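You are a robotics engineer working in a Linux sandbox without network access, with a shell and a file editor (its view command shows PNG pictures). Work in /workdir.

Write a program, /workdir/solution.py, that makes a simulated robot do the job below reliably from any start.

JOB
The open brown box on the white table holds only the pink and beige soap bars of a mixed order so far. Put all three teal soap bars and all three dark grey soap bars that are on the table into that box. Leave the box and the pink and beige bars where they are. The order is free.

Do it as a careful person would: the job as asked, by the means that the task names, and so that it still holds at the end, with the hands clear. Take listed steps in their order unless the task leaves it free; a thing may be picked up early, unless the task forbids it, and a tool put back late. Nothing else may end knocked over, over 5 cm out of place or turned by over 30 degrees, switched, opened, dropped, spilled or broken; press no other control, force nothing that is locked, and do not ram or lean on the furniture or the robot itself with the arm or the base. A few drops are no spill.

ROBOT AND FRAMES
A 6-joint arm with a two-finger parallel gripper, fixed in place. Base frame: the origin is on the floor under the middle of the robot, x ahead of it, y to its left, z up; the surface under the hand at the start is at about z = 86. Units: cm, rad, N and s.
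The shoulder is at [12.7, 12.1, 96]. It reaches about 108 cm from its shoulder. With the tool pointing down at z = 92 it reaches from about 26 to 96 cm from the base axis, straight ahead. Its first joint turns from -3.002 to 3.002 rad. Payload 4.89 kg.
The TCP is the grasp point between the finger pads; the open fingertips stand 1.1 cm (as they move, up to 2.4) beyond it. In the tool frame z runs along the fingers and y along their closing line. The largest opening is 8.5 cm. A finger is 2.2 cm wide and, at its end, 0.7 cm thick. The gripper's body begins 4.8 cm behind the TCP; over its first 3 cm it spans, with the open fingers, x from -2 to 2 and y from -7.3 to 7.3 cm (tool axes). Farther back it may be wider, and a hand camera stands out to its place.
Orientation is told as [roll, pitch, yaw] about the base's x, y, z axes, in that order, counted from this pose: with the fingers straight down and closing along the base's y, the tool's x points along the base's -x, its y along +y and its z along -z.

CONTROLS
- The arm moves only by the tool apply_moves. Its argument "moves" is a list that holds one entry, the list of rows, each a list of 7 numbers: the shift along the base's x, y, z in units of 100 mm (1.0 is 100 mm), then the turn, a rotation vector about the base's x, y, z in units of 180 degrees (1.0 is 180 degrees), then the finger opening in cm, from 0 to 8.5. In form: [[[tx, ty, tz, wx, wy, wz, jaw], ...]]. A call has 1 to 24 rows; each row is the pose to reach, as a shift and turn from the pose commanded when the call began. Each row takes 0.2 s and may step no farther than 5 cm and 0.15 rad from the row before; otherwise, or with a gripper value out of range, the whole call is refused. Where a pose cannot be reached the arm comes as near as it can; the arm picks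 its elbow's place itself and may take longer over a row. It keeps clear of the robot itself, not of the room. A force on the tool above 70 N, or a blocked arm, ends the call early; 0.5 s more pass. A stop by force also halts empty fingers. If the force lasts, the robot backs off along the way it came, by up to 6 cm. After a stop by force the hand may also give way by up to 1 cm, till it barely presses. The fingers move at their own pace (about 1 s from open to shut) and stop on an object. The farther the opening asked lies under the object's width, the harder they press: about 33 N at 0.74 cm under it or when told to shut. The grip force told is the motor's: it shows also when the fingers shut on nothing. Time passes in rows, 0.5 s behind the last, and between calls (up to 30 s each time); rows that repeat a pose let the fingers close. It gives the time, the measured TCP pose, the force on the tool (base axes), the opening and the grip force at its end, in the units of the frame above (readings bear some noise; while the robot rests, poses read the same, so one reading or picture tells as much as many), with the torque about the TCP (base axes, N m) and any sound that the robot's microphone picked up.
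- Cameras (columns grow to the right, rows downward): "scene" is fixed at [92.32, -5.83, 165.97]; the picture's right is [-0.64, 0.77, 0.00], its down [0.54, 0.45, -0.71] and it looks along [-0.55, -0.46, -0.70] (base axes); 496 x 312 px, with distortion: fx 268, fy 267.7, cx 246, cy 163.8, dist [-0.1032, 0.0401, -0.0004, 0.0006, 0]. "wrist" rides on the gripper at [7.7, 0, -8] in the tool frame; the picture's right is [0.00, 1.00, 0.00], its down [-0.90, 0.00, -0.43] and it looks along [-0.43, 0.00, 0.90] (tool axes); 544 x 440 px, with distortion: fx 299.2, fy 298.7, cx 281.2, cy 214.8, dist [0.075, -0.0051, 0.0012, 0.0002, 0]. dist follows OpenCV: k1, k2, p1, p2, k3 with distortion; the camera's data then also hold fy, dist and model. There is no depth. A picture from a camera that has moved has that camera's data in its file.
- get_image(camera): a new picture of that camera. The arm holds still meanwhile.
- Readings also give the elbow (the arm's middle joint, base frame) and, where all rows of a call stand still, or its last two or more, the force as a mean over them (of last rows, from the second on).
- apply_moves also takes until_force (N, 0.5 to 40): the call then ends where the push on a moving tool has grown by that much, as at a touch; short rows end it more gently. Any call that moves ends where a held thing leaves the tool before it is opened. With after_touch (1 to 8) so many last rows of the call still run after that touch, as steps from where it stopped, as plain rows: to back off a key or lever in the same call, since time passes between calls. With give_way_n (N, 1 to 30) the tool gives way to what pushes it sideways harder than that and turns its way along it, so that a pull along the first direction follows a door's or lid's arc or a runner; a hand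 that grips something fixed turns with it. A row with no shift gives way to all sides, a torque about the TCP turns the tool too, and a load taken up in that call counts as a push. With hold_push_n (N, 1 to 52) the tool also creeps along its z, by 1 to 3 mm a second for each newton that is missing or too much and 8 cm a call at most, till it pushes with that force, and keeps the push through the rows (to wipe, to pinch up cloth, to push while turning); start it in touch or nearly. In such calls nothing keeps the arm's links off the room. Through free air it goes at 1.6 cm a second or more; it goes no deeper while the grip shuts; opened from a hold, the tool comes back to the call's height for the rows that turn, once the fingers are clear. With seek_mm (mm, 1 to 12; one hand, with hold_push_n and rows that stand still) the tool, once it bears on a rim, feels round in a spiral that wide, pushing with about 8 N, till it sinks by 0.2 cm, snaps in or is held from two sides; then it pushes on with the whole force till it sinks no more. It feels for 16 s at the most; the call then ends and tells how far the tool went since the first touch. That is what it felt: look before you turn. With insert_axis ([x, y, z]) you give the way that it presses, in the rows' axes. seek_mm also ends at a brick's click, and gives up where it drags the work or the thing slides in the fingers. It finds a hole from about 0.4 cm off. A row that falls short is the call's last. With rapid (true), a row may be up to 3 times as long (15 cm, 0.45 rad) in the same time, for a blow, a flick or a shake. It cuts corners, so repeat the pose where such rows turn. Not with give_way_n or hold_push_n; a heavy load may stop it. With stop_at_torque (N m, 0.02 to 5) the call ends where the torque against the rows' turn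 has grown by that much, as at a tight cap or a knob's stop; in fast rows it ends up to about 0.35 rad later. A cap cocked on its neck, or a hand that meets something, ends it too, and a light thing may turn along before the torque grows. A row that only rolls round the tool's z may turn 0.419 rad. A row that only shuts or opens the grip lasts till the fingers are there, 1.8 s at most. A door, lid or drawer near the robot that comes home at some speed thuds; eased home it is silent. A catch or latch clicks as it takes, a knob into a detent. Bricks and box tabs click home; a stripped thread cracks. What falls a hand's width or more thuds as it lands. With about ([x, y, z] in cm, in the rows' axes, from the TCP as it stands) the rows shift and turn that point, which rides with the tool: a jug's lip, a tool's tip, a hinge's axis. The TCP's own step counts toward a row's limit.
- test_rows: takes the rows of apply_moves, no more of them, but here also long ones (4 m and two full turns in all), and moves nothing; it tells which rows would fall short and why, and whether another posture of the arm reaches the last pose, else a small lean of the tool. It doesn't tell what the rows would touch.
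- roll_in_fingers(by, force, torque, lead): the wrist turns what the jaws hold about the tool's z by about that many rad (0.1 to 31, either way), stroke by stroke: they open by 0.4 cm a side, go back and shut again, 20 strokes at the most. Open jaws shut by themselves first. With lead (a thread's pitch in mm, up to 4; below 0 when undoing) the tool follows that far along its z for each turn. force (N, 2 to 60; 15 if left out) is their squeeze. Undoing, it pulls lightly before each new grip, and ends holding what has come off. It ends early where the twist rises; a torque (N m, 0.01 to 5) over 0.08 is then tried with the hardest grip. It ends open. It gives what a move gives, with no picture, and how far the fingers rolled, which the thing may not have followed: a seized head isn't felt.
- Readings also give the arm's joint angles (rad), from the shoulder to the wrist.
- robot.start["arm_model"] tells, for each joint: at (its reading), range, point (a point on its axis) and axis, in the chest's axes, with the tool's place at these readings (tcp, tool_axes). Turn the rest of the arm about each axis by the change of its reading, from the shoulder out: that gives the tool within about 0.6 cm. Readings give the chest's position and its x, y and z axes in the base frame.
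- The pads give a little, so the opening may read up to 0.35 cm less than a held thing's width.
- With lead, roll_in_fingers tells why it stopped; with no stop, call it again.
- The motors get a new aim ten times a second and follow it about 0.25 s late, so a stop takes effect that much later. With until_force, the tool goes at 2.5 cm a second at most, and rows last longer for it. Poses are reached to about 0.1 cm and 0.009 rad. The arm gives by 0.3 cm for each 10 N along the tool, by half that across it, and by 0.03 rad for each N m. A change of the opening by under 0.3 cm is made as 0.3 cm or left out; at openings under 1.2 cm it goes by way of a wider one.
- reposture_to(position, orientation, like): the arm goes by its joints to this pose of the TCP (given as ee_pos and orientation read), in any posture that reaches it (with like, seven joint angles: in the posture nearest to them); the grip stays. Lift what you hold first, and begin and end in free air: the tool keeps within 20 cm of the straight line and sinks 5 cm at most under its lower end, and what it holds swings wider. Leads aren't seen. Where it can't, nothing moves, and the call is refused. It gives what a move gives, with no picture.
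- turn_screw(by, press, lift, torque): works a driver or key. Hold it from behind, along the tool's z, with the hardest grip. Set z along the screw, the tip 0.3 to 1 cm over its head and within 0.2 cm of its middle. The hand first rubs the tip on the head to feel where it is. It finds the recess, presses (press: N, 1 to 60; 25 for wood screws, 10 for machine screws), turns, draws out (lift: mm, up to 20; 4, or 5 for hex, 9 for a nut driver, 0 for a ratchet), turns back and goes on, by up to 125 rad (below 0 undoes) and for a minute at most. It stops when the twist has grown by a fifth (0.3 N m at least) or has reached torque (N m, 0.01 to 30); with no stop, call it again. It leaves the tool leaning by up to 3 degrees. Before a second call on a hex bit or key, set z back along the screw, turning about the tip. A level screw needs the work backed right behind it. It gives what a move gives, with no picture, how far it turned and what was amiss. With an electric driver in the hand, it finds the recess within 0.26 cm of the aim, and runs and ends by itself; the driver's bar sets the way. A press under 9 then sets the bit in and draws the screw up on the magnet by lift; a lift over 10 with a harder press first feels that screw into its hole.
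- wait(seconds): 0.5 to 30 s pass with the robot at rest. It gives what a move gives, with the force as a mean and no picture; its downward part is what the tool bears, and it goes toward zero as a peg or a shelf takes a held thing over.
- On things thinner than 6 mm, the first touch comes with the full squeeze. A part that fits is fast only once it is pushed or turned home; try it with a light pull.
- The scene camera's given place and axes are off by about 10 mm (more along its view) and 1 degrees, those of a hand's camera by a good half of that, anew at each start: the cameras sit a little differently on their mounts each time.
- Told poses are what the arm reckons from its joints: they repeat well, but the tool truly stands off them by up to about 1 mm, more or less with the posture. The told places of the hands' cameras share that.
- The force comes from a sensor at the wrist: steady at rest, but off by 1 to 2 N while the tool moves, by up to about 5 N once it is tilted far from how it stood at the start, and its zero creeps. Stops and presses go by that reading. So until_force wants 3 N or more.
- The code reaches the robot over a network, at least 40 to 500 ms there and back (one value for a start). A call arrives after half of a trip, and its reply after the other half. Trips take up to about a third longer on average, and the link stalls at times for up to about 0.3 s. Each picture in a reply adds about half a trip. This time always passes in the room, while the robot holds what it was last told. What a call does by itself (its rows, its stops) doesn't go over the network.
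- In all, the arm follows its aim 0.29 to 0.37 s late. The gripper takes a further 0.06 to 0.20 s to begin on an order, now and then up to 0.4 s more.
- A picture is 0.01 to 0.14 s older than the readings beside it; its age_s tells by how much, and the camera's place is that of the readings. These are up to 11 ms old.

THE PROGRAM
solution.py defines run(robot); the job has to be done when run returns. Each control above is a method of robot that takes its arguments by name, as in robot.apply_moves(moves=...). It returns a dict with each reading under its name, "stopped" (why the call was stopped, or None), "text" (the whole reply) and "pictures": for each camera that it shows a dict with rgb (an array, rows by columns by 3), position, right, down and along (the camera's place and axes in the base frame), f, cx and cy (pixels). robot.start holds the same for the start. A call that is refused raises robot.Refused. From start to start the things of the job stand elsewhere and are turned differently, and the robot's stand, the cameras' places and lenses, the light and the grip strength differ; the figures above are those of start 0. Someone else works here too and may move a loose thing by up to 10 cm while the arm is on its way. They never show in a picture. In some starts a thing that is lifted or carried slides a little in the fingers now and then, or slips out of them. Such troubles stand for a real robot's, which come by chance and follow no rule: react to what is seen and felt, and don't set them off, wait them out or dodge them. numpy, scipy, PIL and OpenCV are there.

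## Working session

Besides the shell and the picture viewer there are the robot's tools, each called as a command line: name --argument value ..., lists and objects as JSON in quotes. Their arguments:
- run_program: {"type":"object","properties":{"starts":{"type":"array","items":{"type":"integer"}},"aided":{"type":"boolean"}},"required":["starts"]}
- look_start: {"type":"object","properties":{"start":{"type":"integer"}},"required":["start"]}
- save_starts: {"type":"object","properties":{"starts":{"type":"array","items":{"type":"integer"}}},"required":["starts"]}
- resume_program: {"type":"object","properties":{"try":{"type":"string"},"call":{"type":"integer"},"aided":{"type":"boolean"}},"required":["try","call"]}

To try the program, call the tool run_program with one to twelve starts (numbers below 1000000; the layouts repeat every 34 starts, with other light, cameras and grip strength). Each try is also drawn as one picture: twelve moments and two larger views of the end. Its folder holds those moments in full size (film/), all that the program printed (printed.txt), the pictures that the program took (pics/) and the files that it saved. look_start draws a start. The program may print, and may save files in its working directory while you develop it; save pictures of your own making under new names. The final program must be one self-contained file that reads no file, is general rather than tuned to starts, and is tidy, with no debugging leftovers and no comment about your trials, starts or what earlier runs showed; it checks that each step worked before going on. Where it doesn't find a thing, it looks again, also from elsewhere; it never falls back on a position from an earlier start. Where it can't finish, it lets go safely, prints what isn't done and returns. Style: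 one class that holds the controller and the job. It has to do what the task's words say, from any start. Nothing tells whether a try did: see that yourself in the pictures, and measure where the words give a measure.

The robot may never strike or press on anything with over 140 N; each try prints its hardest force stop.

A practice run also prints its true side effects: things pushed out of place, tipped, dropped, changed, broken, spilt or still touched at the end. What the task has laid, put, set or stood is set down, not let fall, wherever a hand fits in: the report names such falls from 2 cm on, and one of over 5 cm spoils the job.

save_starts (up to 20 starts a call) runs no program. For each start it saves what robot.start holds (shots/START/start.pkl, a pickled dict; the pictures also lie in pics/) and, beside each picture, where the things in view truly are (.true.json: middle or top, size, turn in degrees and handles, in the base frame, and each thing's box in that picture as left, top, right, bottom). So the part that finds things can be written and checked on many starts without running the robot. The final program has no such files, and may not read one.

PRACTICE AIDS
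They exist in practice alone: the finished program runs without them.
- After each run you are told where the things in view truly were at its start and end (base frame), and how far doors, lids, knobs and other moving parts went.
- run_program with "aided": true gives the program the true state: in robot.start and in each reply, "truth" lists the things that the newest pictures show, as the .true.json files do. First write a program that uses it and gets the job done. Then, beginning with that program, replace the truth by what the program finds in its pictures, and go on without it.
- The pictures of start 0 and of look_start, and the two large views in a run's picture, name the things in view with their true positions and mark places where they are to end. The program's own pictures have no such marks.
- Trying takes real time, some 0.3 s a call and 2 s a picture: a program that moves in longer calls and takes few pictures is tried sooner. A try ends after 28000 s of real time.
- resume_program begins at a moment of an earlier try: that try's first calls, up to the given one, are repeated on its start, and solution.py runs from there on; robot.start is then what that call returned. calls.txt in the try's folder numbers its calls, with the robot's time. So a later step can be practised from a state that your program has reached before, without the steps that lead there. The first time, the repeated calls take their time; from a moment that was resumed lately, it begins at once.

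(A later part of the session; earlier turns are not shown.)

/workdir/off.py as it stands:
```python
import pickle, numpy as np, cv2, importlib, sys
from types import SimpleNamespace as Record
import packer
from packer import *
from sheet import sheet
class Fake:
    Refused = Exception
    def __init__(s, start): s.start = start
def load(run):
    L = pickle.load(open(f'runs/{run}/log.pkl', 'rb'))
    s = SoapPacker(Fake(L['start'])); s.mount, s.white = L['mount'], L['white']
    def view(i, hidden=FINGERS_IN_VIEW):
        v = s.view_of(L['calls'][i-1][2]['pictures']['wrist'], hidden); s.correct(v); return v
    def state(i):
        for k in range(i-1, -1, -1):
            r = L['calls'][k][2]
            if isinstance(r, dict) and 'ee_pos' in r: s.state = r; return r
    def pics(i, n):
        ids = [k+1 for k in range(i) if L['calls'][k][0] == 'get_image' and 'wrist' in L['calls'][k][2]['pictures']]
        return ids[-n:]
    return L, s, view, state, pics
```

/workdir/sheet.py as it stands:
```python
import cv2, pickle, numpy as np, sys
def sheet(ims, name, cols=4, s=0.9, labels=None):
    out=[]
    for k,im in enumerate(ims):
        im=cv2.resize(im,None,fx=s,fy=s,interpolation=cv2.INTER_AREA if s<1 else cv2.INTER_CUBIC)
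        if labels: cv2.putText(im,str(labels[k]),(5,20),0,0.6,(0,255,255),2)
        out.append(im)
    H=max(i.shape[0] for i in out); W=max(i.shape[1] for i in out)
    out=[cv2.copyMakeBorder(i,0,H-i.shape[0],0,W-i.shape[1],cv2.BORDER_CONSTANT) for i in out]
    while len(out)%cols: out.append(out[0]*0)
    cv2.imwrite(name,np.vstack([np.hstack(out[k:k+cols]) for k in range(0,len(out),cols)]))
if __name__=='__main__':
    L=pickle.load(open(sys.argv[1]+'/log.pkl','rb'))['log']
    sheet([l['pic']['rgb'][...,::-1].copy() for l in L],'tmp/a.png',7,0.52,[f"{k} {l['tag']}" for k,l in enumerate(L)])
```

run_program --starts '[19,3,8,21]' --aided true

```text
start 19: the program ran to its end; ended at 730 s after 398 calls; force stops 0; side effects: none; picture: runs/008_start19/film.png
truly, at the start (base frame, cm): soap bar middle [53.7, -65.5, 87.0], turned 30.0 degrees; storage box middle [27.7, -57.4, 93.0], turned 12.0 degrees; soap bar middle [32.3, -25.1, 87.0], turned -3.0 degrees; soap bar middle [66.9, -43.5, 89.1], turned -167.0 degrees; soap bar middle [72.5, -48.9, 89.1], turned 23.0 degrees; soap bar middle [83.6, -41.1, 89.1], turned 160.0 degrees; soap bar middle [76.5, -56.8, 88.6], turned 167.0 degrees; right box-two latch middle [42.3, -54.4, 98.2], turned to 170.0 degrees (shut 0.0, open 170.0)
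truly, at the end (base frame, cm): soap bar middle [53.7, -65.5, 87.0], turned 30.0 degrees; storage box middle [27.7, -57.4, 93.0], turned 12.0 degrees; soap bar middle [23.7, -57.9, 93.6], turned -80.0 degrees; soap bar middle [23.4, -57.1, 89.4], turned -78.0 degrees; soap bar middle [23.9, -58.8, 91.5], turned -79.0 degrees; soap bar middle [32.1, -56.9, 89.4], turned 102.0 degrees; soap bar middle [32.1, -56.7, 91.5], turned -78.0 degrees; left box-two latch middle [13.2, -60.4, 98.2], turned to 170.0 degrees (shut 0.0, open 170.0); soap bar middle [21.3, -55.2, 87.3], turned 12.0 degrees; soap bar middle [22.7, -62.0, 87.3], turned 12.0 degrees
truly, parts that move: right box-two latch turns from 0 (shut) to 170 (open) degrees: 170 at the start, 170 to 170 on the way, 170 at the end; left box-two latch turns from 0 (shut) to 170 (open) degrees: 170 at the start, 170 to 170 on the way, 170 at the end
181 381s] box 1 [ 27.52 -57.29] 11.5 score 0.44
[181 381s] box 1 [ 27.42 -57.29] 12.0 score 0.44
[181 381s] LAY [-4.25 -1.2  92.48] [-0.    0.   -1.39] gap 1.31 cost 4.23
   [185] t=394.3 [23.96, -59.13, 92.37] [-0.2, -0.1, 1.1] 6.12 ['stopped in row 12: touch']
[195 407s] box 4 [ 27.92 -57.29] 11.0 score 1.35
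[195 407s] growth 105.4
[232 458s] box 18 [ 27.88 -57.27] 12.0 score 1.53
[232 458s]   bar dark grey [ 32.55 -25.08  86.67] rpy [  2.  -0. 175.] s=0.74 own=0.47
[240 480s]   bar dark grey [ 32.64 -25.    86.64] rpy [ -1.   0. 179.] s=0.84 own=0.55
[241 480s] GRASP dark grey [ 32.6 -25.   88.1] in bar [-0.   0.   1.5] rpy [ 0.01 -0.   -0.02] open 8.40 bite 0.40 cost 1.40 gap 12.5  2.0s
[244 494s] match  [-0.12 -0.08  0.    0.    0.    0.  ] 0.77
[246 499s] match  [-0.05  0.   -0.04  0.    0.    0.01] 0.86
[248 505s] LAY [-4.2   0.18 94.74] [ 0.   -0.   -1.36] gap 1.58 cost 6.15
[250 509s] match hand [-0.25  0.05  0.04  0.    0.04  0.03] 0.87
[250 509s] box 1 [ 27.38 -57.27] 12.0 score 0.48
[250 509s] box 1 [ 27.38 -57.27] 12.0 score 0.48
[250 509s] LAY [-4.25 -0.01 94.7 ] [ 0.   -0.04 -1.39] gap 1.48 cost 6.15
   [253] t=520.3 [23.77, -58.18, 94.7] [-0.4, -1.0, 1.5] 6.09 ['stopped in row 11: touch']
[263 533s] box 4 [ 27.68 -57.27] 10.5 score 1.34
[263 533s] growth 104.8
   [264] t=539.8 [2.54, -67.51, 119.2] [0.4, -0.2, -0.5] 8.53 ["out of reach, approached as far as the arm can: row 17 (row 17: the arm would meet the robot's body; short by 1.4 cm and 0.087 rad)"]
[304 588s] box 20 [ 27.75 -57.25] 12.0 score 1.56
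   [346] t=654.7 [5.17, -48.38, 119.97] [-0.2, 0.2, 0.2] 8.53 ["out of reach, approached as far as the arm can: row 3 (row 3: the arm would meet the robot's body; short by 0.6 cm and 0.017 rad)"]
   [348] t=656.3 [5.19, -48.37, 119.97] [-0.1, 0.3, 0.1] 8.53 ["out of reach, approached as far as the arm can: row 1 (row 1: the arm would meet the robot's body; short by 3.1 cm and 0.07 rad)"]
[349 656s] box 22 [ 27.8  -57.19] 11.5 score 1.47
   [350] t=671.8 [0.52, -52.4, 120.0] [0.2, -0.2, 0.0] 8.53 ["out of reach, approached as far as the arm can: row 3 (row 3: the arm would meet the robot's body; short by 2.7 cm and 0.052 rad)"]
   [352] t=673.5 [0.49, -52.67, 119.99] [-0.3, 0.2, 0.1] 8.53 ["out of reach, approached as far as the arm can: row 1 (row 1: the arm would meet the robot's body; short by 2.1 cm and 0.035 rad)"]
[398 729s] box 24 [ 27.84 -57.19] 12.0 score 1.55
Not done: 1 dark grey bar(s) not seen to be in the box.
cpu 136.909798781

start 3: the program ran to its end; ended at 1361 s after 783 calls; force stops 0; side effects: soap bar was let fall 2 cm into its place; picture: runs/008_start3/film.png
truly, at the start (base frame, cm): soap bar middle [35.6, -76.5, 87.0], turned 48.0 degrees; storage box middle [18.4, -60.8, 93.0], turned -135.0 degrees; soap bar middle [28.4, -40.0, 87.0], turned -20.0 degrees; soap bar middle [56.3, -47.0, 89.1], turned -167.0 degrees; soap bar middle [61.9, -52.4, 89.1], turned 23.0 degrees; soap bar middle [73.0, -44.6, 89.1], turned 160.0 degrees; soap bar middle [65.9, -60.3, 88.6], turned 167.0 degrees; left box-two latch middle [28.9, -50.3, 98.2], turned to 170.0 degrees (shut 0.0, open 170.0); right box-two latch middle [7.9, -71.3, 98.2], turned to 170.0 degrees (shut 0.0, open 170.0); soap bar middle [20.1, -54.2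, 87.3], turned -135.0 degrees; soap bar middle [11.8, -62.5, 87.3], turned -135.0 degrees; soap bar middle [25.0, -59.1, 87.3], turned -135.0 degrees; soap bar middle [16.7, -67.4, 87.3], turned -135.0 degrees
truly, at the end (base frame, cm): soap bar middle [39.1, -80.2, 87.0], turned 45.0 degrees; storage box middle [18.4, -60.8, 93.0], turned -135.0 degrees; soap bar middle [27.8, -41.6, 87.0], turned -23.0 degrees; soap bar middle [57.1, -48.4, 89.1], turned -150.0 degrees; soap bar middle [61.6, -52.8, 89.1], turned 30.0 degrees; soap bar middle [15.7, -64.4, 89.4], turned 134.0 degrees; soap bar middle [65.9, -60.4, 88.3], turned 151.0 degrees; left box-two latch middle [28.9, -50.3, 98.2], turned to 170.0 degrees (shut 0.0, open 170.0); soap bar middle [20.1, -54.2, 87.3], turned -135.0 degrees; soap bar middle [25.0, -59.1, 87.3], turned -135.0 degrees; soap bar middle [11.8, -62.5, 87.3], turned -135.0 degrees; soap bar middle [16.7, -67.4, 87.3], turned -135.0 degrees; soap bar middle [49.9, -39.2, 87.0], turned 116.0 degrees; right box-two latch middle [7.9, -71.3, 98.2], turned to 170.0 degrees (shut 0.0, open 170.0); soap bar middle [54.2, -54.3, 87.0], turned 151.0 degrees; soap bar middle [61.1, -43.7, 87.0], turned 155.0 degrees
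truly, parts that move: left box-two latch turns from 0 (shut) to 170 (open) degrees: 170 at the start, 170 to 170 on the way, 170 at the end; right box-two latch turns from 0 (shut) to 170 (open) degrees: 170 at the start, 170 to 170 on the way, 170 at the end
 1.  0. 25.] s=0.85 own=0.82
[711 1212s]   bar dark grey [ 66.2  -60.16  89.33] rpy [ 30.  -2. 154.] s=0.65 own=0.67
[712 1212s] GRASP teal [ 54.1 -49.5  91.7] in bar [-3.29  0.15  1.52] rpy [ 0.08  0.15 -2.69] open 8.40 bite 0.52 cost 2.43 gap 12.6  2.3s
[715 1225s] match  [ 0.1   0.05 -0.04  0.    0.    0.  ] 0.91
[717 1229s] match  [-0.02  0.   -0.04  0.    0.   -0.01] 0.81
   [718] t=1231.9 [54.13, -49.49, 92.18] [-0.1, 0.9, -0.6] 4.88 ['gripper_force: 0.4', 'stopped in row 1: the held thing left the tool; the commanded pose is now the measured one']
Looking again: the fingers have missed the bar.
[728 1244s]   bar teal [ 62.19 -53.37  90.12] rpy [ 1. -0. 29.] s=0.83 own=0.81
[728 1244s]   bar teal [ 57.42 -48.67  90.1 ] rpy [-0. -0. 26.] s=0.82 own=0.82
[728 1244s]   bar dark grey [ 66.36 -60.26  89.28] rpy [ 31.  -2. 154.] s=0.80 own=0.71
[729 1244s] GRASP teal [ 64.3 -52.4  91.6] in bar [ 2.29 -0.15  1.51] rpy [0.11 0.14 0.52] open 8.40 bite 0.53 cost 1.93 gap 21.7  2.2s
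[733 1263s] match  [ 0.   -0.37  0.04  0.    0.    0.  ] 0.68
[735 1268s] match  [0.   0.   0.04 0.   0.   0.  ] 0.62
   [736] t=1270.5 [64.32, -52.43, 92.14] [-1.4, 1.0, -0.7] 4.88 ['gripper_force: 0.0', 'stopped in row 1: the held thing left the tool; the commanded pose is now the measured one']
Looking again: the fingers have missed the bar.
[746 1283s]   bar dark grey [ 66.25 -60.12  89.48] rpy [ 34.   0. 153.] s=0.74 own=0.80
[746 1283s]   bar teal [ 61.81 -52.88  90.63] rpy [-8. -3. 30.] s=0.67 own=0.77
[749 1283s] GRASP dark grey [ 67.6 -60.2  90.9] in bar [-1.22  0.35  1.47] rpy [-0.49 -0.13 -0.4 ] open 8.00 bite 0.55 cost 2.21 gap 24.1  1.9s
[752 1298s] match  [ 0.35 -0.45 -0.15  0.    0.    0.  ] 0.73
[754 1303s] match  [-0.02 -0.05 -0.04  0.    0.   -0.01] 0.74
Looking again: the fingers have missed the bar.
[765 1320s]   bar dark grey [ 38.64 -79.51  88.63] rpy [-10.  -1.  42.] s=0.70 own=0.64
[766 1320s] GRASP dark grey [ 38.3 -79.6  89.8] in bar [-0.28 -0.    1.2 ] rpy [ 0.18  0.16 -2.37] open 8.40 bite 0.85 cost 0.23 gap 7.1  2.3s
[770 1339s] match  [ 0.02  0.42 -0.3   0.    0.    0.01] 0.92
[772 1344s] match  [-0.02  0.   -0.15  0.    0.    0.  ] 0.81
Looking again: the fingers have missed the bar.
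[783 1360s]   bar dark grey [ 27.81 -41.56  88.06] rpy [ -1.   0. 157.] s=0.71 own=0.57
Looking again: the fingers have no room at a dark grey bar.
Not done: 2 teal bar(s) not seen to be in the box.
Not done: 3 dark grey bar(s) not seen to be in the box.
cpu 257.444150162

start 8: the program ran to its end; ended at 593 s after 342 calls; force stops 0; side effects: none; picture: runs/008_start8/film.png
truly, at the start (base frame, cm): soap bar middle [44.1, -64.0, 87.0], turned -166.0 degrees; storage box middle [21.9, -50.2, 93.0], turned -135.0 degrees; soap bar middle [24.3, -19.4, 87.0], turned 152.0 degrees; soap bar middle [59.8, -36.4, 89.1], turned -167.0 degrees; soap bar middle [65.4, -41.8, 89.1], turned 23.0 degrees; soap bar middle [76.6, -34.0, 89.1], turned 160.0 degrees; soap bar middle [69.4, -49.7, 88.6], turned 167.0 degrees; right box-two latch middle [11.4, -60.7, 98.2], turned to 170.0 degrees (shut 0.0, open 170.0); soap bar middle [15.3, -51.9, 87.3], turned -135.0 degrees; left box-two latch middle [32.4, -39.7, 98.2], turned to 170.0 degrees (shut 0.0, open 170.0); soap bar middle [20.2, -56.8, 87.3], turned -135.0 degrees; soap bar middle [23.6, -43.6, 87.3], turned -135.0 degrees; soap bar middle [28.5, -48.5, 87.3], turned -135.0 degrees
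truly, at the end (base frame, cm): soap bar middle [24.6, -47.4, 93.6], turned 134.0 degrees; storage box middle [21.9, -50.2, 93.0], turned -135.0 degrees; soap bar middle [20.1, -54.3, 93.6], turned 136.0 degrees; soap bar middle [19.6, -53.1, 89.4], turned 136.0 degrees; soap bar middle [20.3, -53.8, 91.5], turned -44.0 degrees; soap bar middle [24.9, -47.3, 89.4], turned 135.0 degrees; soap bar middle [24.5, -46.9, 91.5], turned 137.0 degrees; right box-two latch middle [11.4, -60.7, 98.2], turned to 170.0 degrees (shut 0.0, open 170.0); left box-two latch middle [32.4, -39.7, 98.2], turned to 170.0 degrees (shut 0.0, open 170.0); soap bar middle [20.2, -56.8, 87.3], turned -135.0 degrees; soap bar middle [28.5, -48.5, 87.3], turned -135.0 degrees; soap bar middle [15.3, -51.9, 87.3], turned -135.0 degrees; soap bar middle [23.6, -43.6, 87.3], turned -135.0 degrees; soap bar middle [59.0, -68.6, 89.1], turned 178.0 degrees; soap bar middle [57.7, -43.7, 87.0], turned 151.0 degrees
truly, parts that move: right box-two latch turns from 0 (shut) to 170 (open) degrees: 170 at the start, 170 to 170 on the way, 170 at the end; left box-two latch turns from 0 (shut) to 170 (open) degrees: 170 at the start, 170 to 170 on the way, 170 at the end
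nd 0.035 rad)"]
   [250] t=439.8 [1.01, -21.08, 106.01] [-1.5, -0.2, 0.7] 8.51 ["out of reach, approached as far as the arm can: row 1 (row 1: the arm would meet the robot's body; short by 1.5 cm and 0.0 rad)"]
Looking again: a dark grey bar is not where it was.
[259 452s]   bar dark grey [ 25.61 -25.01  87.07] rpy [ -0.  -0. 150.] s=0.87 own=0.66
[267 461s]   bar dark grey [ 25.6  -25.16  87.03] rpy [ -0.   0. 152.] s=0.85 own=0.67
[268 461s] GRASP dark grey [ 23.8 -24.2  88.1] in bar [2.  0.  1.1] rpy [ 0.01 -0.   -0.49] open 8.40 bite 0.80 cost 0.69 gap 2.6  1.4s
[271 475s] match  [-0.1  -0.07 -0.04  0.    0.   -0.01] 0.87
[273 479s] match  [0.05 0.   0.08 0.   0.   0.  ] 0.85
   [275] t=483.1 [23.81, -24.21, 96.39] [-1.3, 0.5, 0.2] 4.84 ['stopped in row 6: the held thing left the tool; the commanded pose is now the measured one']
Looking again: the bar has slipped out of the fingers.
[284 493s] box 4 [ 22.06 -50.14] 45.5 score 1.62
[284 493s] growth 0.0
[292 503s]   bar dark grey [ 24.96 -24.88  87.05] rpy [ -0.   0. 155.] s=0.87 own=0.66
[295 503s] GRASP dark grey [ 23.9 -24.2  88.3] in bar [ 1.29 -0.2   1.21] rpy [ 0.   -0.15 -0.44] open 8.00 bite 0.83 cost 1.42 gap 3.5  1.7s
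[298 518s] match  [-0.08 -0.05  0.04  0.    0.   -0.01] 0.87
[300 522s] match  [ 0.05 -0.02  0.    0.    0.    0.  ] 0.83
   [302] t=525.9 [23.04, -23.66, 94.8] [0.0, 0.8, -0.4] 4.84 ['stopped in row 5: the held thing left the tool; the commanded pose is now the measured one']
Looking again: the bar has slipped out of the fingers.
[311 536s] box 4 [ 22.06 -50.14] 45.5 score 1.63
[311 536s] growth 6.9
[319 546s]   bar dark grey [ 24.86 -24.49  87.03] rpy [ -0.  -0. 155.] s=0.87 own=0.65
[320 546s] GRASP dark grey [ 25.5 -24.8  88.3] in bar [-0.71  0.    1.23] rpy [ 0.   -0.15 -0.44] open 8.40 bite 0.82 cost 0.66 gap 2.2  1.6s
[323 560s] match  [-0.08 -0.05  0.04  0.    0.    0.  ] 0.87
[325 564s] match  [ 0.02 -0.03  0.04  0.    0.    0.  ] 0.86
[327 570s] LAY [-4.2  -1.61 94.7 ] [ 0.   -0.15 -0.78] gap 1.21 cost 6.66
[329 573s] match hand [-0.1   0.15 -0.04  0.    0.02  0.  ] 0.69
[329 573s] box 1 [ 22.16 -50.24] 44.5 score 0.33
[329 573s] box 1 [ 21.26 -48.84] 52.5 score 0.36
[329 573s] LAY [-4.35 -2.19 94.76] [ 0.   -0.17 -0.78] gap 1.40 cost 6.71
   [332] t=582.7 [20.59, -54.78, 94.87] [-0.5, 0.4, -1.6] 6.07 ['stopped in row 10: touch']
[342 593s] box 4 [ 22.06 -50.14] 45.5 score 1.67
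[342 593s] growth 104.3
Done: all teal and dark grey bars lie in the box.
cpu 105.990273681

start 21: the program ran to its end; ended at 567 s after 243 calls; force stops 0; side effects: none; picture: runs/008_start21/film.png
truly, at the start (base frame, cm): soap bar middle [37.5, -68.6, 87.0], turned -125.0 degrees; storage box middle [15.6, -57.3, 93.0], turned -131.0 degrees; soap bar middle [27.7, -33.0, 87.0], turned 44.0 degrees; soap bar middle [52.7, -43.5, 89.1], turned -167.0 degrees; soap bar middle [58.3, -48.9, 89.1], turned 23.0 degrees; soap bar middle [69.5, -41.1, 89.1], turned 160.0 degrees; soap bar middle [62.3, -56.8, 88.6], turned 167.0 degrees
truly, at the end (base frame, cm): soap bar middle [18.2, -55.0, 93.6], turned -40.0 degrees; storage box middle [15.6, -57.3, 93.0], turned -131.0 degrees; soap bar middle [12.6, -60.5, 93.6], turned 138.0 degrees; soap bar middle [18.1, -54.9, 89.4], turned 140.0 degrees; soap bar middle [12.6, -60.8, 91.5], turned -42.0 degrees; soap bar middle [12.7, -60.7, 89.4], turned 140.0 degrees; soap bar middle [17.0, -54.5, 91.5], turned 138.0 degrees; right box-two latch middle [5.9, -68.5, 98.2], turned to 170.0 degrees (shut 0.0, open 170.0); left box-two latch middle [25.2, -46.0, 98.2], turned to 170.0 degrees (shut 0.0, open 170.0); soap bar middle [14.4, -64.0, 87.3], turned -131.0 degrees; soap bar middle [22.0, -55.1, 87.3], turned -131.0 degrees; soap bar middle [9.1, -59.5, 87.3], turned -131.0 degrees; soap bar middle [16.7, -50.6, 87.3], turned -131.0 degrees; soap bar middle [52.0, -75.7, 89.1], turned 178.0 degrees; soap bar middle [50.6, -50.8, 87.0], turned 151.0 degrees
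truly, parts that move: left box-two latch turns from 0 (shut) to 170 (open) degrees: 170 at the start, 170 to 170 on the way, 170 at the end; right box-two latch turns from 0 (shut) to 170 (open) degrees: 170 at the start, 170 to 170 on the way, 170 at the end
[ 62.13 -56.66  88.51] rpy [ 19.  -9. 169.] s=0.81 own=0.74
[155 334s] GRASP dark grey [ 63.1 -56.5  89.5] in bar [-0.78  0.    1.2 ] rpy [-0.34  0.3  -0.25] open 8.40 bite 0.85 cost 2.60 gap 25.1  2.0s
[158 351s] match  [-0.1   0.   -0.11  0.    0.    0.  ] 0.78
[160 356s] match  [0.02 0.   0.11 0.   0.   0.01] 0.79
[162 363s] LAY [ 3.6   0.69 92.78] [0.   0.15 2.43] gap 1.53 cost 5.12
[165 373s] match hand [ 0.63  0.45 -0.68  0.   -0.15  0.02] 0.49
[165 373s] box 1 [ 15.38 -57.48] 49.5 score 0.54
[165 373s] box 1 [ 15.38 -57.48] 49.5 score 0.54
[165 373s] LAY [ 3.14  0.15 93.42] [-0.    0.3  -0.73] gap 1.25 cost 5.14
   [169] t=392.7 [17.47, -54.93, 93.41] [-0.6, 0.3, -0.3] 6.11 ['stopped in row 11: touch']
[179 408s] box 4 [ 15.38 -57.38] 49.5 score 1.62
[179 408s] growth 103.8
[187 422s]   bar dark grey [ 27.46 -32.92  87.08] rpy [-1. -0. 45.] s=0.81 own=0.62
[188 422s] GRASP dark grey [ 27.1 -33.3  88.2] in bar [-0.5  -0.    1.12] rpy [ 0.02  0.01 -2.36] open 8.40 bite 0.78 cost 0.51 gap 3.1  1.3s
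[192 443s] match  [-0.18 -0.08 -0.04  0.    0.   -0.01] 0.89
[194 448s] match  [-0.1   0.    0.    0.    0.    0.01] 0.85
[196 456s] LAY [-4.2  -0.29 94.82] [ 0.    0.01 -0.71] gap 1.59 cost 6.57
[198 460s] match hand [-0.3  -0.22 -0.    0.    0.03  0.02] 0.72
[198 460s] box 1 [ 15.08 -57.68] 49.5 score 0.33
[198 460s] box 1 [ 14.48 -56.88] 55.0 score 0.37
[198 460s] LAY [-3.99 -0.56 94.84] [ 0.   -0.02 -0.73] gap 1.76 cost 6.57
   [201] t=472.4 [13.22, -60.76, 94.93] [0.0, 0.3, -0.9] 6.08 ['stopped in row 11: touch']
[211 487s] box 4 [ 15.38 -57.38] 49.5 score 1.65
[211 487s] growth 107.8
[219 501s]   bar dark grey [ 37.3 -68.7  87.1] rpy [ 1.  0. 55.] s=0.76 own=0.65
[220 501s] GRASP dark grey [ 37.3 -68.7  88.2] in bar [-0.   -0.    1.11] rpy [-0.03 -0.01 -2.18] open 8.40 bite 0.79 cost 0.31 gap 6.4  2.0s
[224 522s] match  [-0.1  -0.02  0.08  0.    0.    0.  ] 0.89
[226 528s] match  [-0.02 -0.02  0.    0.    0.   -0.01] 0.85
[228 535s] LAY [ 3.6  -1.4  94.67] [ 0.   -0.   -0.71] gap 1.41 cost 6.96
[230 540s] match hand [-0.23 -0.12  0.    0.    0.02 -0.01] 0.78
[230 540s] box 1 [ 15.08 -57.58] 49.5 score 0.44
[230 540s] box 1 [ 15.08 -57.58] 49.5 score 0.44
[230 540s] LAY [ 3.73 -0.6  94.67] [-0.   -0.02 -0.69] gap 2.01 cost 6.87
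   [233] t=551.3 [18.3, -54.99, 94.83] [0.7, 0.5, 0.6] 6.11 ['stopped in row 10: touch']
[243 566s] box 4 [ 15.38 -57.48] 49.5 score 1.67
[243 566s] growth 103.2
Done: all teal and dark grey bars lie in the box.
cpu 71.400936518
```

```bash
cd /workdir; head -50 runs/008_start3/printed.txt; echo; head -40 runs/008_start19/printed.txt; echo; grep -n "mount" runs/008_*/printed.txt
```

```text
[1 0s] box 1 [ 20.03 -61.1 ] 47.5 score 1.59
   [33] t=38.7 [3.9, -48.17, 120.01] [0.6, 0.2, 0.2] 8.51 ["out of reach, approached as far as the arm can: row 3 (row 3: the arm would meet the robot's body; short by 2.6 cm and 0.052 rad)"]
[34 39s] mount [-0.13  0.22 -0.11] [-1.03 -0.52 -0.02] white [141. 145. 150.]
[34 39s] box 16 [ 18.52 -60.9 ] 45.5 score 1.65
[34 39s]   bar teal [ 56.42 -46.86  90.19] rpy [-1.  1. 11.] s=0.95 own=0.75
[34 39s]   bar teal [ 61.97 -52.54  90.16] rpy [ 1. -0. 25.] s=0.93 own=0.80
[34 39s]   bar teal [ 72.99 -44.56  90.15] rpy [  1.   0. 161.] s=0.85 own=0.64
[34 39s]   bar dark grey [ 65.15 -60.03  89.7 ] rpy [ 21.  -7. 166.] s=0.80 own=0.63
[34 39s]   bar dark grey [ 35.67 -76.53  88.03] rpy [ 1. -1. 49.] s=0.68 own=0.55
[34 39s]   bar dark grey [ 28.72 -40.19  88.05] rpy [  0.  -1. 159.] s=0.62 own=0.50
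[34 39s]   bar dark grey [ 26.45 -94.54  87.46] rpy [-36.   1.  46.] s=0.56 own=0.85
[34 39s]   bar dark grey [  40.18 -102.74   87.25] rpy [ -3.  -2. 146.] s=0.51 own=0.84
[43 66s] box 4 [ 18.42 -61.  ] 44.5 score 1.61
[51 78s]   bar teal [ 62.2  -52.51  90.13] rpy [-0. -0. 22.] s=0.95 own=0.85
[51 78s]   bar teal [ 56.64 -47.    90.16] rpy [ 0. -1. 12.] s=0.93 own=0.82
[51 78s]   bar dark grey [ 65.27 -59.34  89.39] rpy [-19.  12.  -2.] s=0.50 own=0.63
[51 78s]   bar teal [ 73.18 -44.56  90.1 ] rpy [  2.  -0. 157.] s=0.41 own=0.69
[60 78s] GRASP teal [ 54.2 -47.5  91.4] in bar [-2.44  0.    1.29] rpy [0.01 0.29 0.21] open 8.40 bite 0.85 cost 1.08 gap 14.4  2.2s
[63 94s] match  [ 0.   -0.05  0.08  0.    0.    0.  ] 0.63
[65 98s] match  [0.02 0.02 0.   0.   0.   0.  ] 0.64
   [67] t=102.4 [55.92, -47.16, 98.51] [-0.3, 1.0, -0.1] 4.85 ['stopped in row 6: the held thing left the tool; the commanded pose is now the measured one']
Looking again: the bar has slipped out of the fingers.
[76 113s] box 4 [ 18.42 -61.  ] 44.5 score 1.60
[76 113s] growth 3.1
[84 125s]   bar teal [ 62.13 -52.58  90.12] rpy [-0. -0. 23.] s=0.94 own=0.83
[84 125s]   bar teal [ 57.07 -47.09  90.15] rpy [ 1.  0. 13.] s=0.92 own=0.83
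[84 125s]   bar dark grey [ 66.25 -60.27  89.45] rpy [ 21.  -7. 161.] s=0.76 own=0.75
[84 125s]   bar teal [ 73.26 -44.41  90.11] rpy [  1.   0. 160.] s=0.75 own=0.56
[85 125s] GRASP teal [ 64.9 -51.5  91.5] in bar [ 3.   -0.14  1.35] rpy [ 0.09 -0.    0.4 ] open 8.40 bite 0.55 cost 1.29 gap 20.8  2.1s
[88 138s] match  [-0.23 -0.03 -0.11  0.    0.    0.01] 0.57
[90 143s] match  [-0.02 -0.05  0.11  0.    0.   -0.01] 0.60
   [91] t=145.3 [64.97, -51.55, 92.07] [-0.2, 0.8, 1.8] 4.85 ['gripper_force: 0.2', 'stopped in row 1: the held thing left the tool; the commanded pose is now the measured one']
Looking again: the fingers have missed the bar.
[101 158s]   bar teal [ 73.28 -44.64  90.19] rpy [ -0.  -0. 160.] s=0.87 own=0.70
[102 158s] GRASP teal [ 74.2 -45.   91.2] in bar [-1.    0.    1.05] rpy [ 0.    0.   -0.35] open 8.40 bite 0.85 cost 0.15 gap 32.1  1.9s
[105 172s] match  [ 0.28  0.1  -0.11  0.    0.    0.  ] 0.88
[107 177s] match  [0.   0.03 0.04 0.   0.   0.  ] 0.84
[109 182s] LAY [-4.2  -1.75 91.59] [ 0.    0.   -0.79] gap 1.29 cost 3.49
[111 188s] match hand [-0.    0.02 -0.03  0.   -0.01  0.01] 0.76
[111 188s] box 1 [ 18.42 -61.5 ] 43.5 score 0.42
[111 188s] box 1 [ 18.42 -61.6 ] 42.5 score 0.44
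[111 188s] LAY [-4.24 -1.76 91.61] [-0.    0.01 -0.81] gap 1.23 cost 3.49
   [115] t=200.6 [16.56, -65.28, 91.57] [-0.2, 0.2, 0.8] 6.08 ['stopped in row 11: touch']
[125 212s] box 4 [ 18.42 -61.  ] 44.5 score 1.60
[125 212s] growth 76.4
[133 225s]   bar teal [ 62.   -52.26  90.8 ] rpy [-2. -1. 25.] s=0.78 own=0.82
[133 225s]   bar dark grey [ 65.74 -59.14  89.74] rpy [ 19.  -7. 164.] s=0.67 own=0.69
[134 225s] GRASP dark grey [ 67.9 -59.4  90.8] in bar [-2.    0.14  1.35] rpy [-0.24  0.12 -0.28] open 8.40 bite 0.55 cost 0.76 gap 24.6  2.0s
[137 239s] match  [ 0.17 -0.2   0.07  0.    0.   -0.01] 0.72
[139 244s] match  [-0.03  0.02 -0.23  0.    0.    0.01] 0.71

[1 0s] box 1 [ 28.57 -55.38] 10.5 score 1.15
[34 45s] mount [-0.4  -0.02 -0.24] [ 0.12 -0.31  0.  ] white [141. 141. 138.]
[34 45s] box 16 [ 27.82 -57.19] 11.5 score 1.47
[34 45s]   bar teal [ 72.52 -48.89  88.66] rpy [ 2. -1. 25.] s=0.97 own=0.82
[34 45s]   bar teal [ 66.77 -43.48  88.63] rpy [-3. -1. 14.] s=0.90 own=0.81
[34 45s]   bar dark grey [ 75.39 -55.97  88.02] rpy [-23.  11.   1.] s=0.84 own=0.78
[34 45s]   bar teal [ 83.62 -41.15  88.65] rpy [  1.   0. 160.] s=0.84 own=0.64
[34 45s]   bar dark grey [ 53.87 -65.59  86.61] rpy [-1. -0. 30.] s=0.66 own=0.64
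[42 70s] box 4 [ 28.02 -57.29] 11.5 score 1.36
[50 83s]   bar teal [ 72.51 -48.84  88.55] rpy [ 2. -0. 22.] s=0.99 own=0.83
[50 83s]   bar teal [ 66.83 -43.49  88.54] rpy [ 1. -0. 11.] s=0.96 own=0.84
[50 83s]   bar dark grey [ 76.55 -56.65  88.04] rpy [ 18.  -8. 166.] s=0.87 own=0.81
[51 83s] GRASP teal [ 74.9 -48.1  89.9] in bar [ 2.5  -0.14  1.35] rpy [ 0.13 -0.01  0.38] open 8.40 bite 0.55 cost 1.14 gap 21.2  2.0s
[55 103s] match  [0.07 0.3  0.04 0.   0.   0.01] 0.61
   [56] t=107.5 [74.93, -48.14, 90.38] [0.2, 0.1, 1.7] 8.53 ['stopped in row 17: touch']
[57 108s] match  [ 0.    0.03 -0.    0.    0.   -0.01] 0.63
Looking again: a finger has come down on something.
[66 120s]   bar teal [ 83.65 -40.89  88.54] rpy [ -3.   0. 160.] s=0.87 own=0.69
[67 120s] GRASP teal [ 83.6 -40.9  89.6] in bar [ 0.   -0.    1.05] rpy [ 0.06 -0.   -0.35] open 8.40 bite 0.85 cost 0.45 gap 31.6  2.1s
[70 136s] match  [-0.23 -0.15 -0.08  0.    0.    0.  ] 0.90
[72 142s] match  [-0.    0.    0.11  0.    0.    0.01] 0.82
[74 148s] LAY [ 4.2  -0.43 91.04] [ 0.    0.1  -1.37] gap 1.22 cost 2.82
[76 153s] match hand [0.08 0.2  0.   0.   0.   0.  ] 0.78
[76 153s] box 1 [ 27.52 -57.29] 11.5 score 0.54
[76 153s] box 1 [ 27.42 -57.29] 12.0 score 0.55
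[76 153s] LAY [ 4.   -0.35 91.05] [ 0.    0.1  -1.37] gap 1.22 cost 2.82
   [80] t=167.9 [32.06, -56.83, 90.39] [-0.2, -0.1, 1.2] 6.09 ['stopped in row 15: touch']
[90 181s] box 4 [ 27.92 -57.19] 11.0 score 1.37
[90 181s] growth 82.6
[98 193s]   bar teal [ 72.54 -48.74  88.7 ] rpy [-1.  0. 23.] s=1.00 own=0.84
[98 193s]   bar teal [ 66.9  -43.43  88.7 ] rpy [ 1. -0. 12.] s=0.99 own=0.82
[98 193s]   bar dark grey [ 76.67 -56.33  87.98] rpy [ 20. -11. 171.] s=0.77 own=0.80
[99 193s] GRASP teal [ 64.  -44.1  89.7] in bar [-3.   -0.    1.05] rpy [-0.02  0.   -2.93] open 8.40 bite 0.85 cost 0.92 gap 15.2  2.1s
[102 208s] match  [-0.18 -0.03 -0.04  0.    0.    0.  ] 0.85
[104 213s] match  [ 0.02  0.    0.04  0.    0.   -0.01] 0.71
[106 219s] LAY [-4.2  -1.87 90.17] [ 0.   -0.   -1.38] gap 1.16 cost 2.02
[108 224s] match hand [-0.32  0.17 -0.15  0.    0.05 -0.01] 0.62
[108 224s] box 1 [ 27.52 -57.29] 12.0 score 0.38
[108 224s] box 1 [ 27.42 -57.29] 11.5 score 0.38
[108 224s] LAY [-4.33 -2.12 90.48] [-0.   -0.05 -1.37] gap 1.02 cost 2.37

runs/008_start19/printed.txt:2:[34 45s] mount [-0.4  -0.02 -0.24] [ 0.12 -0.31  0.  ] white [141. 141. 138.]
runs/008_start21/printed.txt:3:[34 52s] mount [-0.41 -0.46 -0.56] [ 0.77  0.12 -0.59] white [148. 145. 148.]
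runs/008_start3/printed.txt:3:[34 39s] mount [-0.13  0.22 -0.11] [-1.03 -0.52 -0.02] white [141. 145. 150.]
runs/008_start8/printed.txt:2:[34 34s] mount [ 0.04 -0.2  -0.86] [ 0.12  0.55 -0.73] white [134. 144. 149.]
```

```bash
cd /workdir && cat > survey_sheet.py <<'EOF'
import sys
from off import *
L,s,view,state,pics=load(sys.argv[1])
sc=L['scans'][int(sys.argv[2]) if len(sys.argv)>2 else 0]
ids=pics(sc['call'],sc['n'])
sheet([L['calls'][i-1][2]['pictures']['wrist']['rgb'][...,::-1].copy() for i in ids],'tmp/a.png',min(5,len(ids)) if len(ids)>4 else 2,0.7 if len(ids)>4 else 1.3,ids)
EOF
python3 survey_sheet.py 008_start3; cp tmp/a.png tmp/b.png; python3 survey_sheet.py 008_start19
```

```text
(no output)
```

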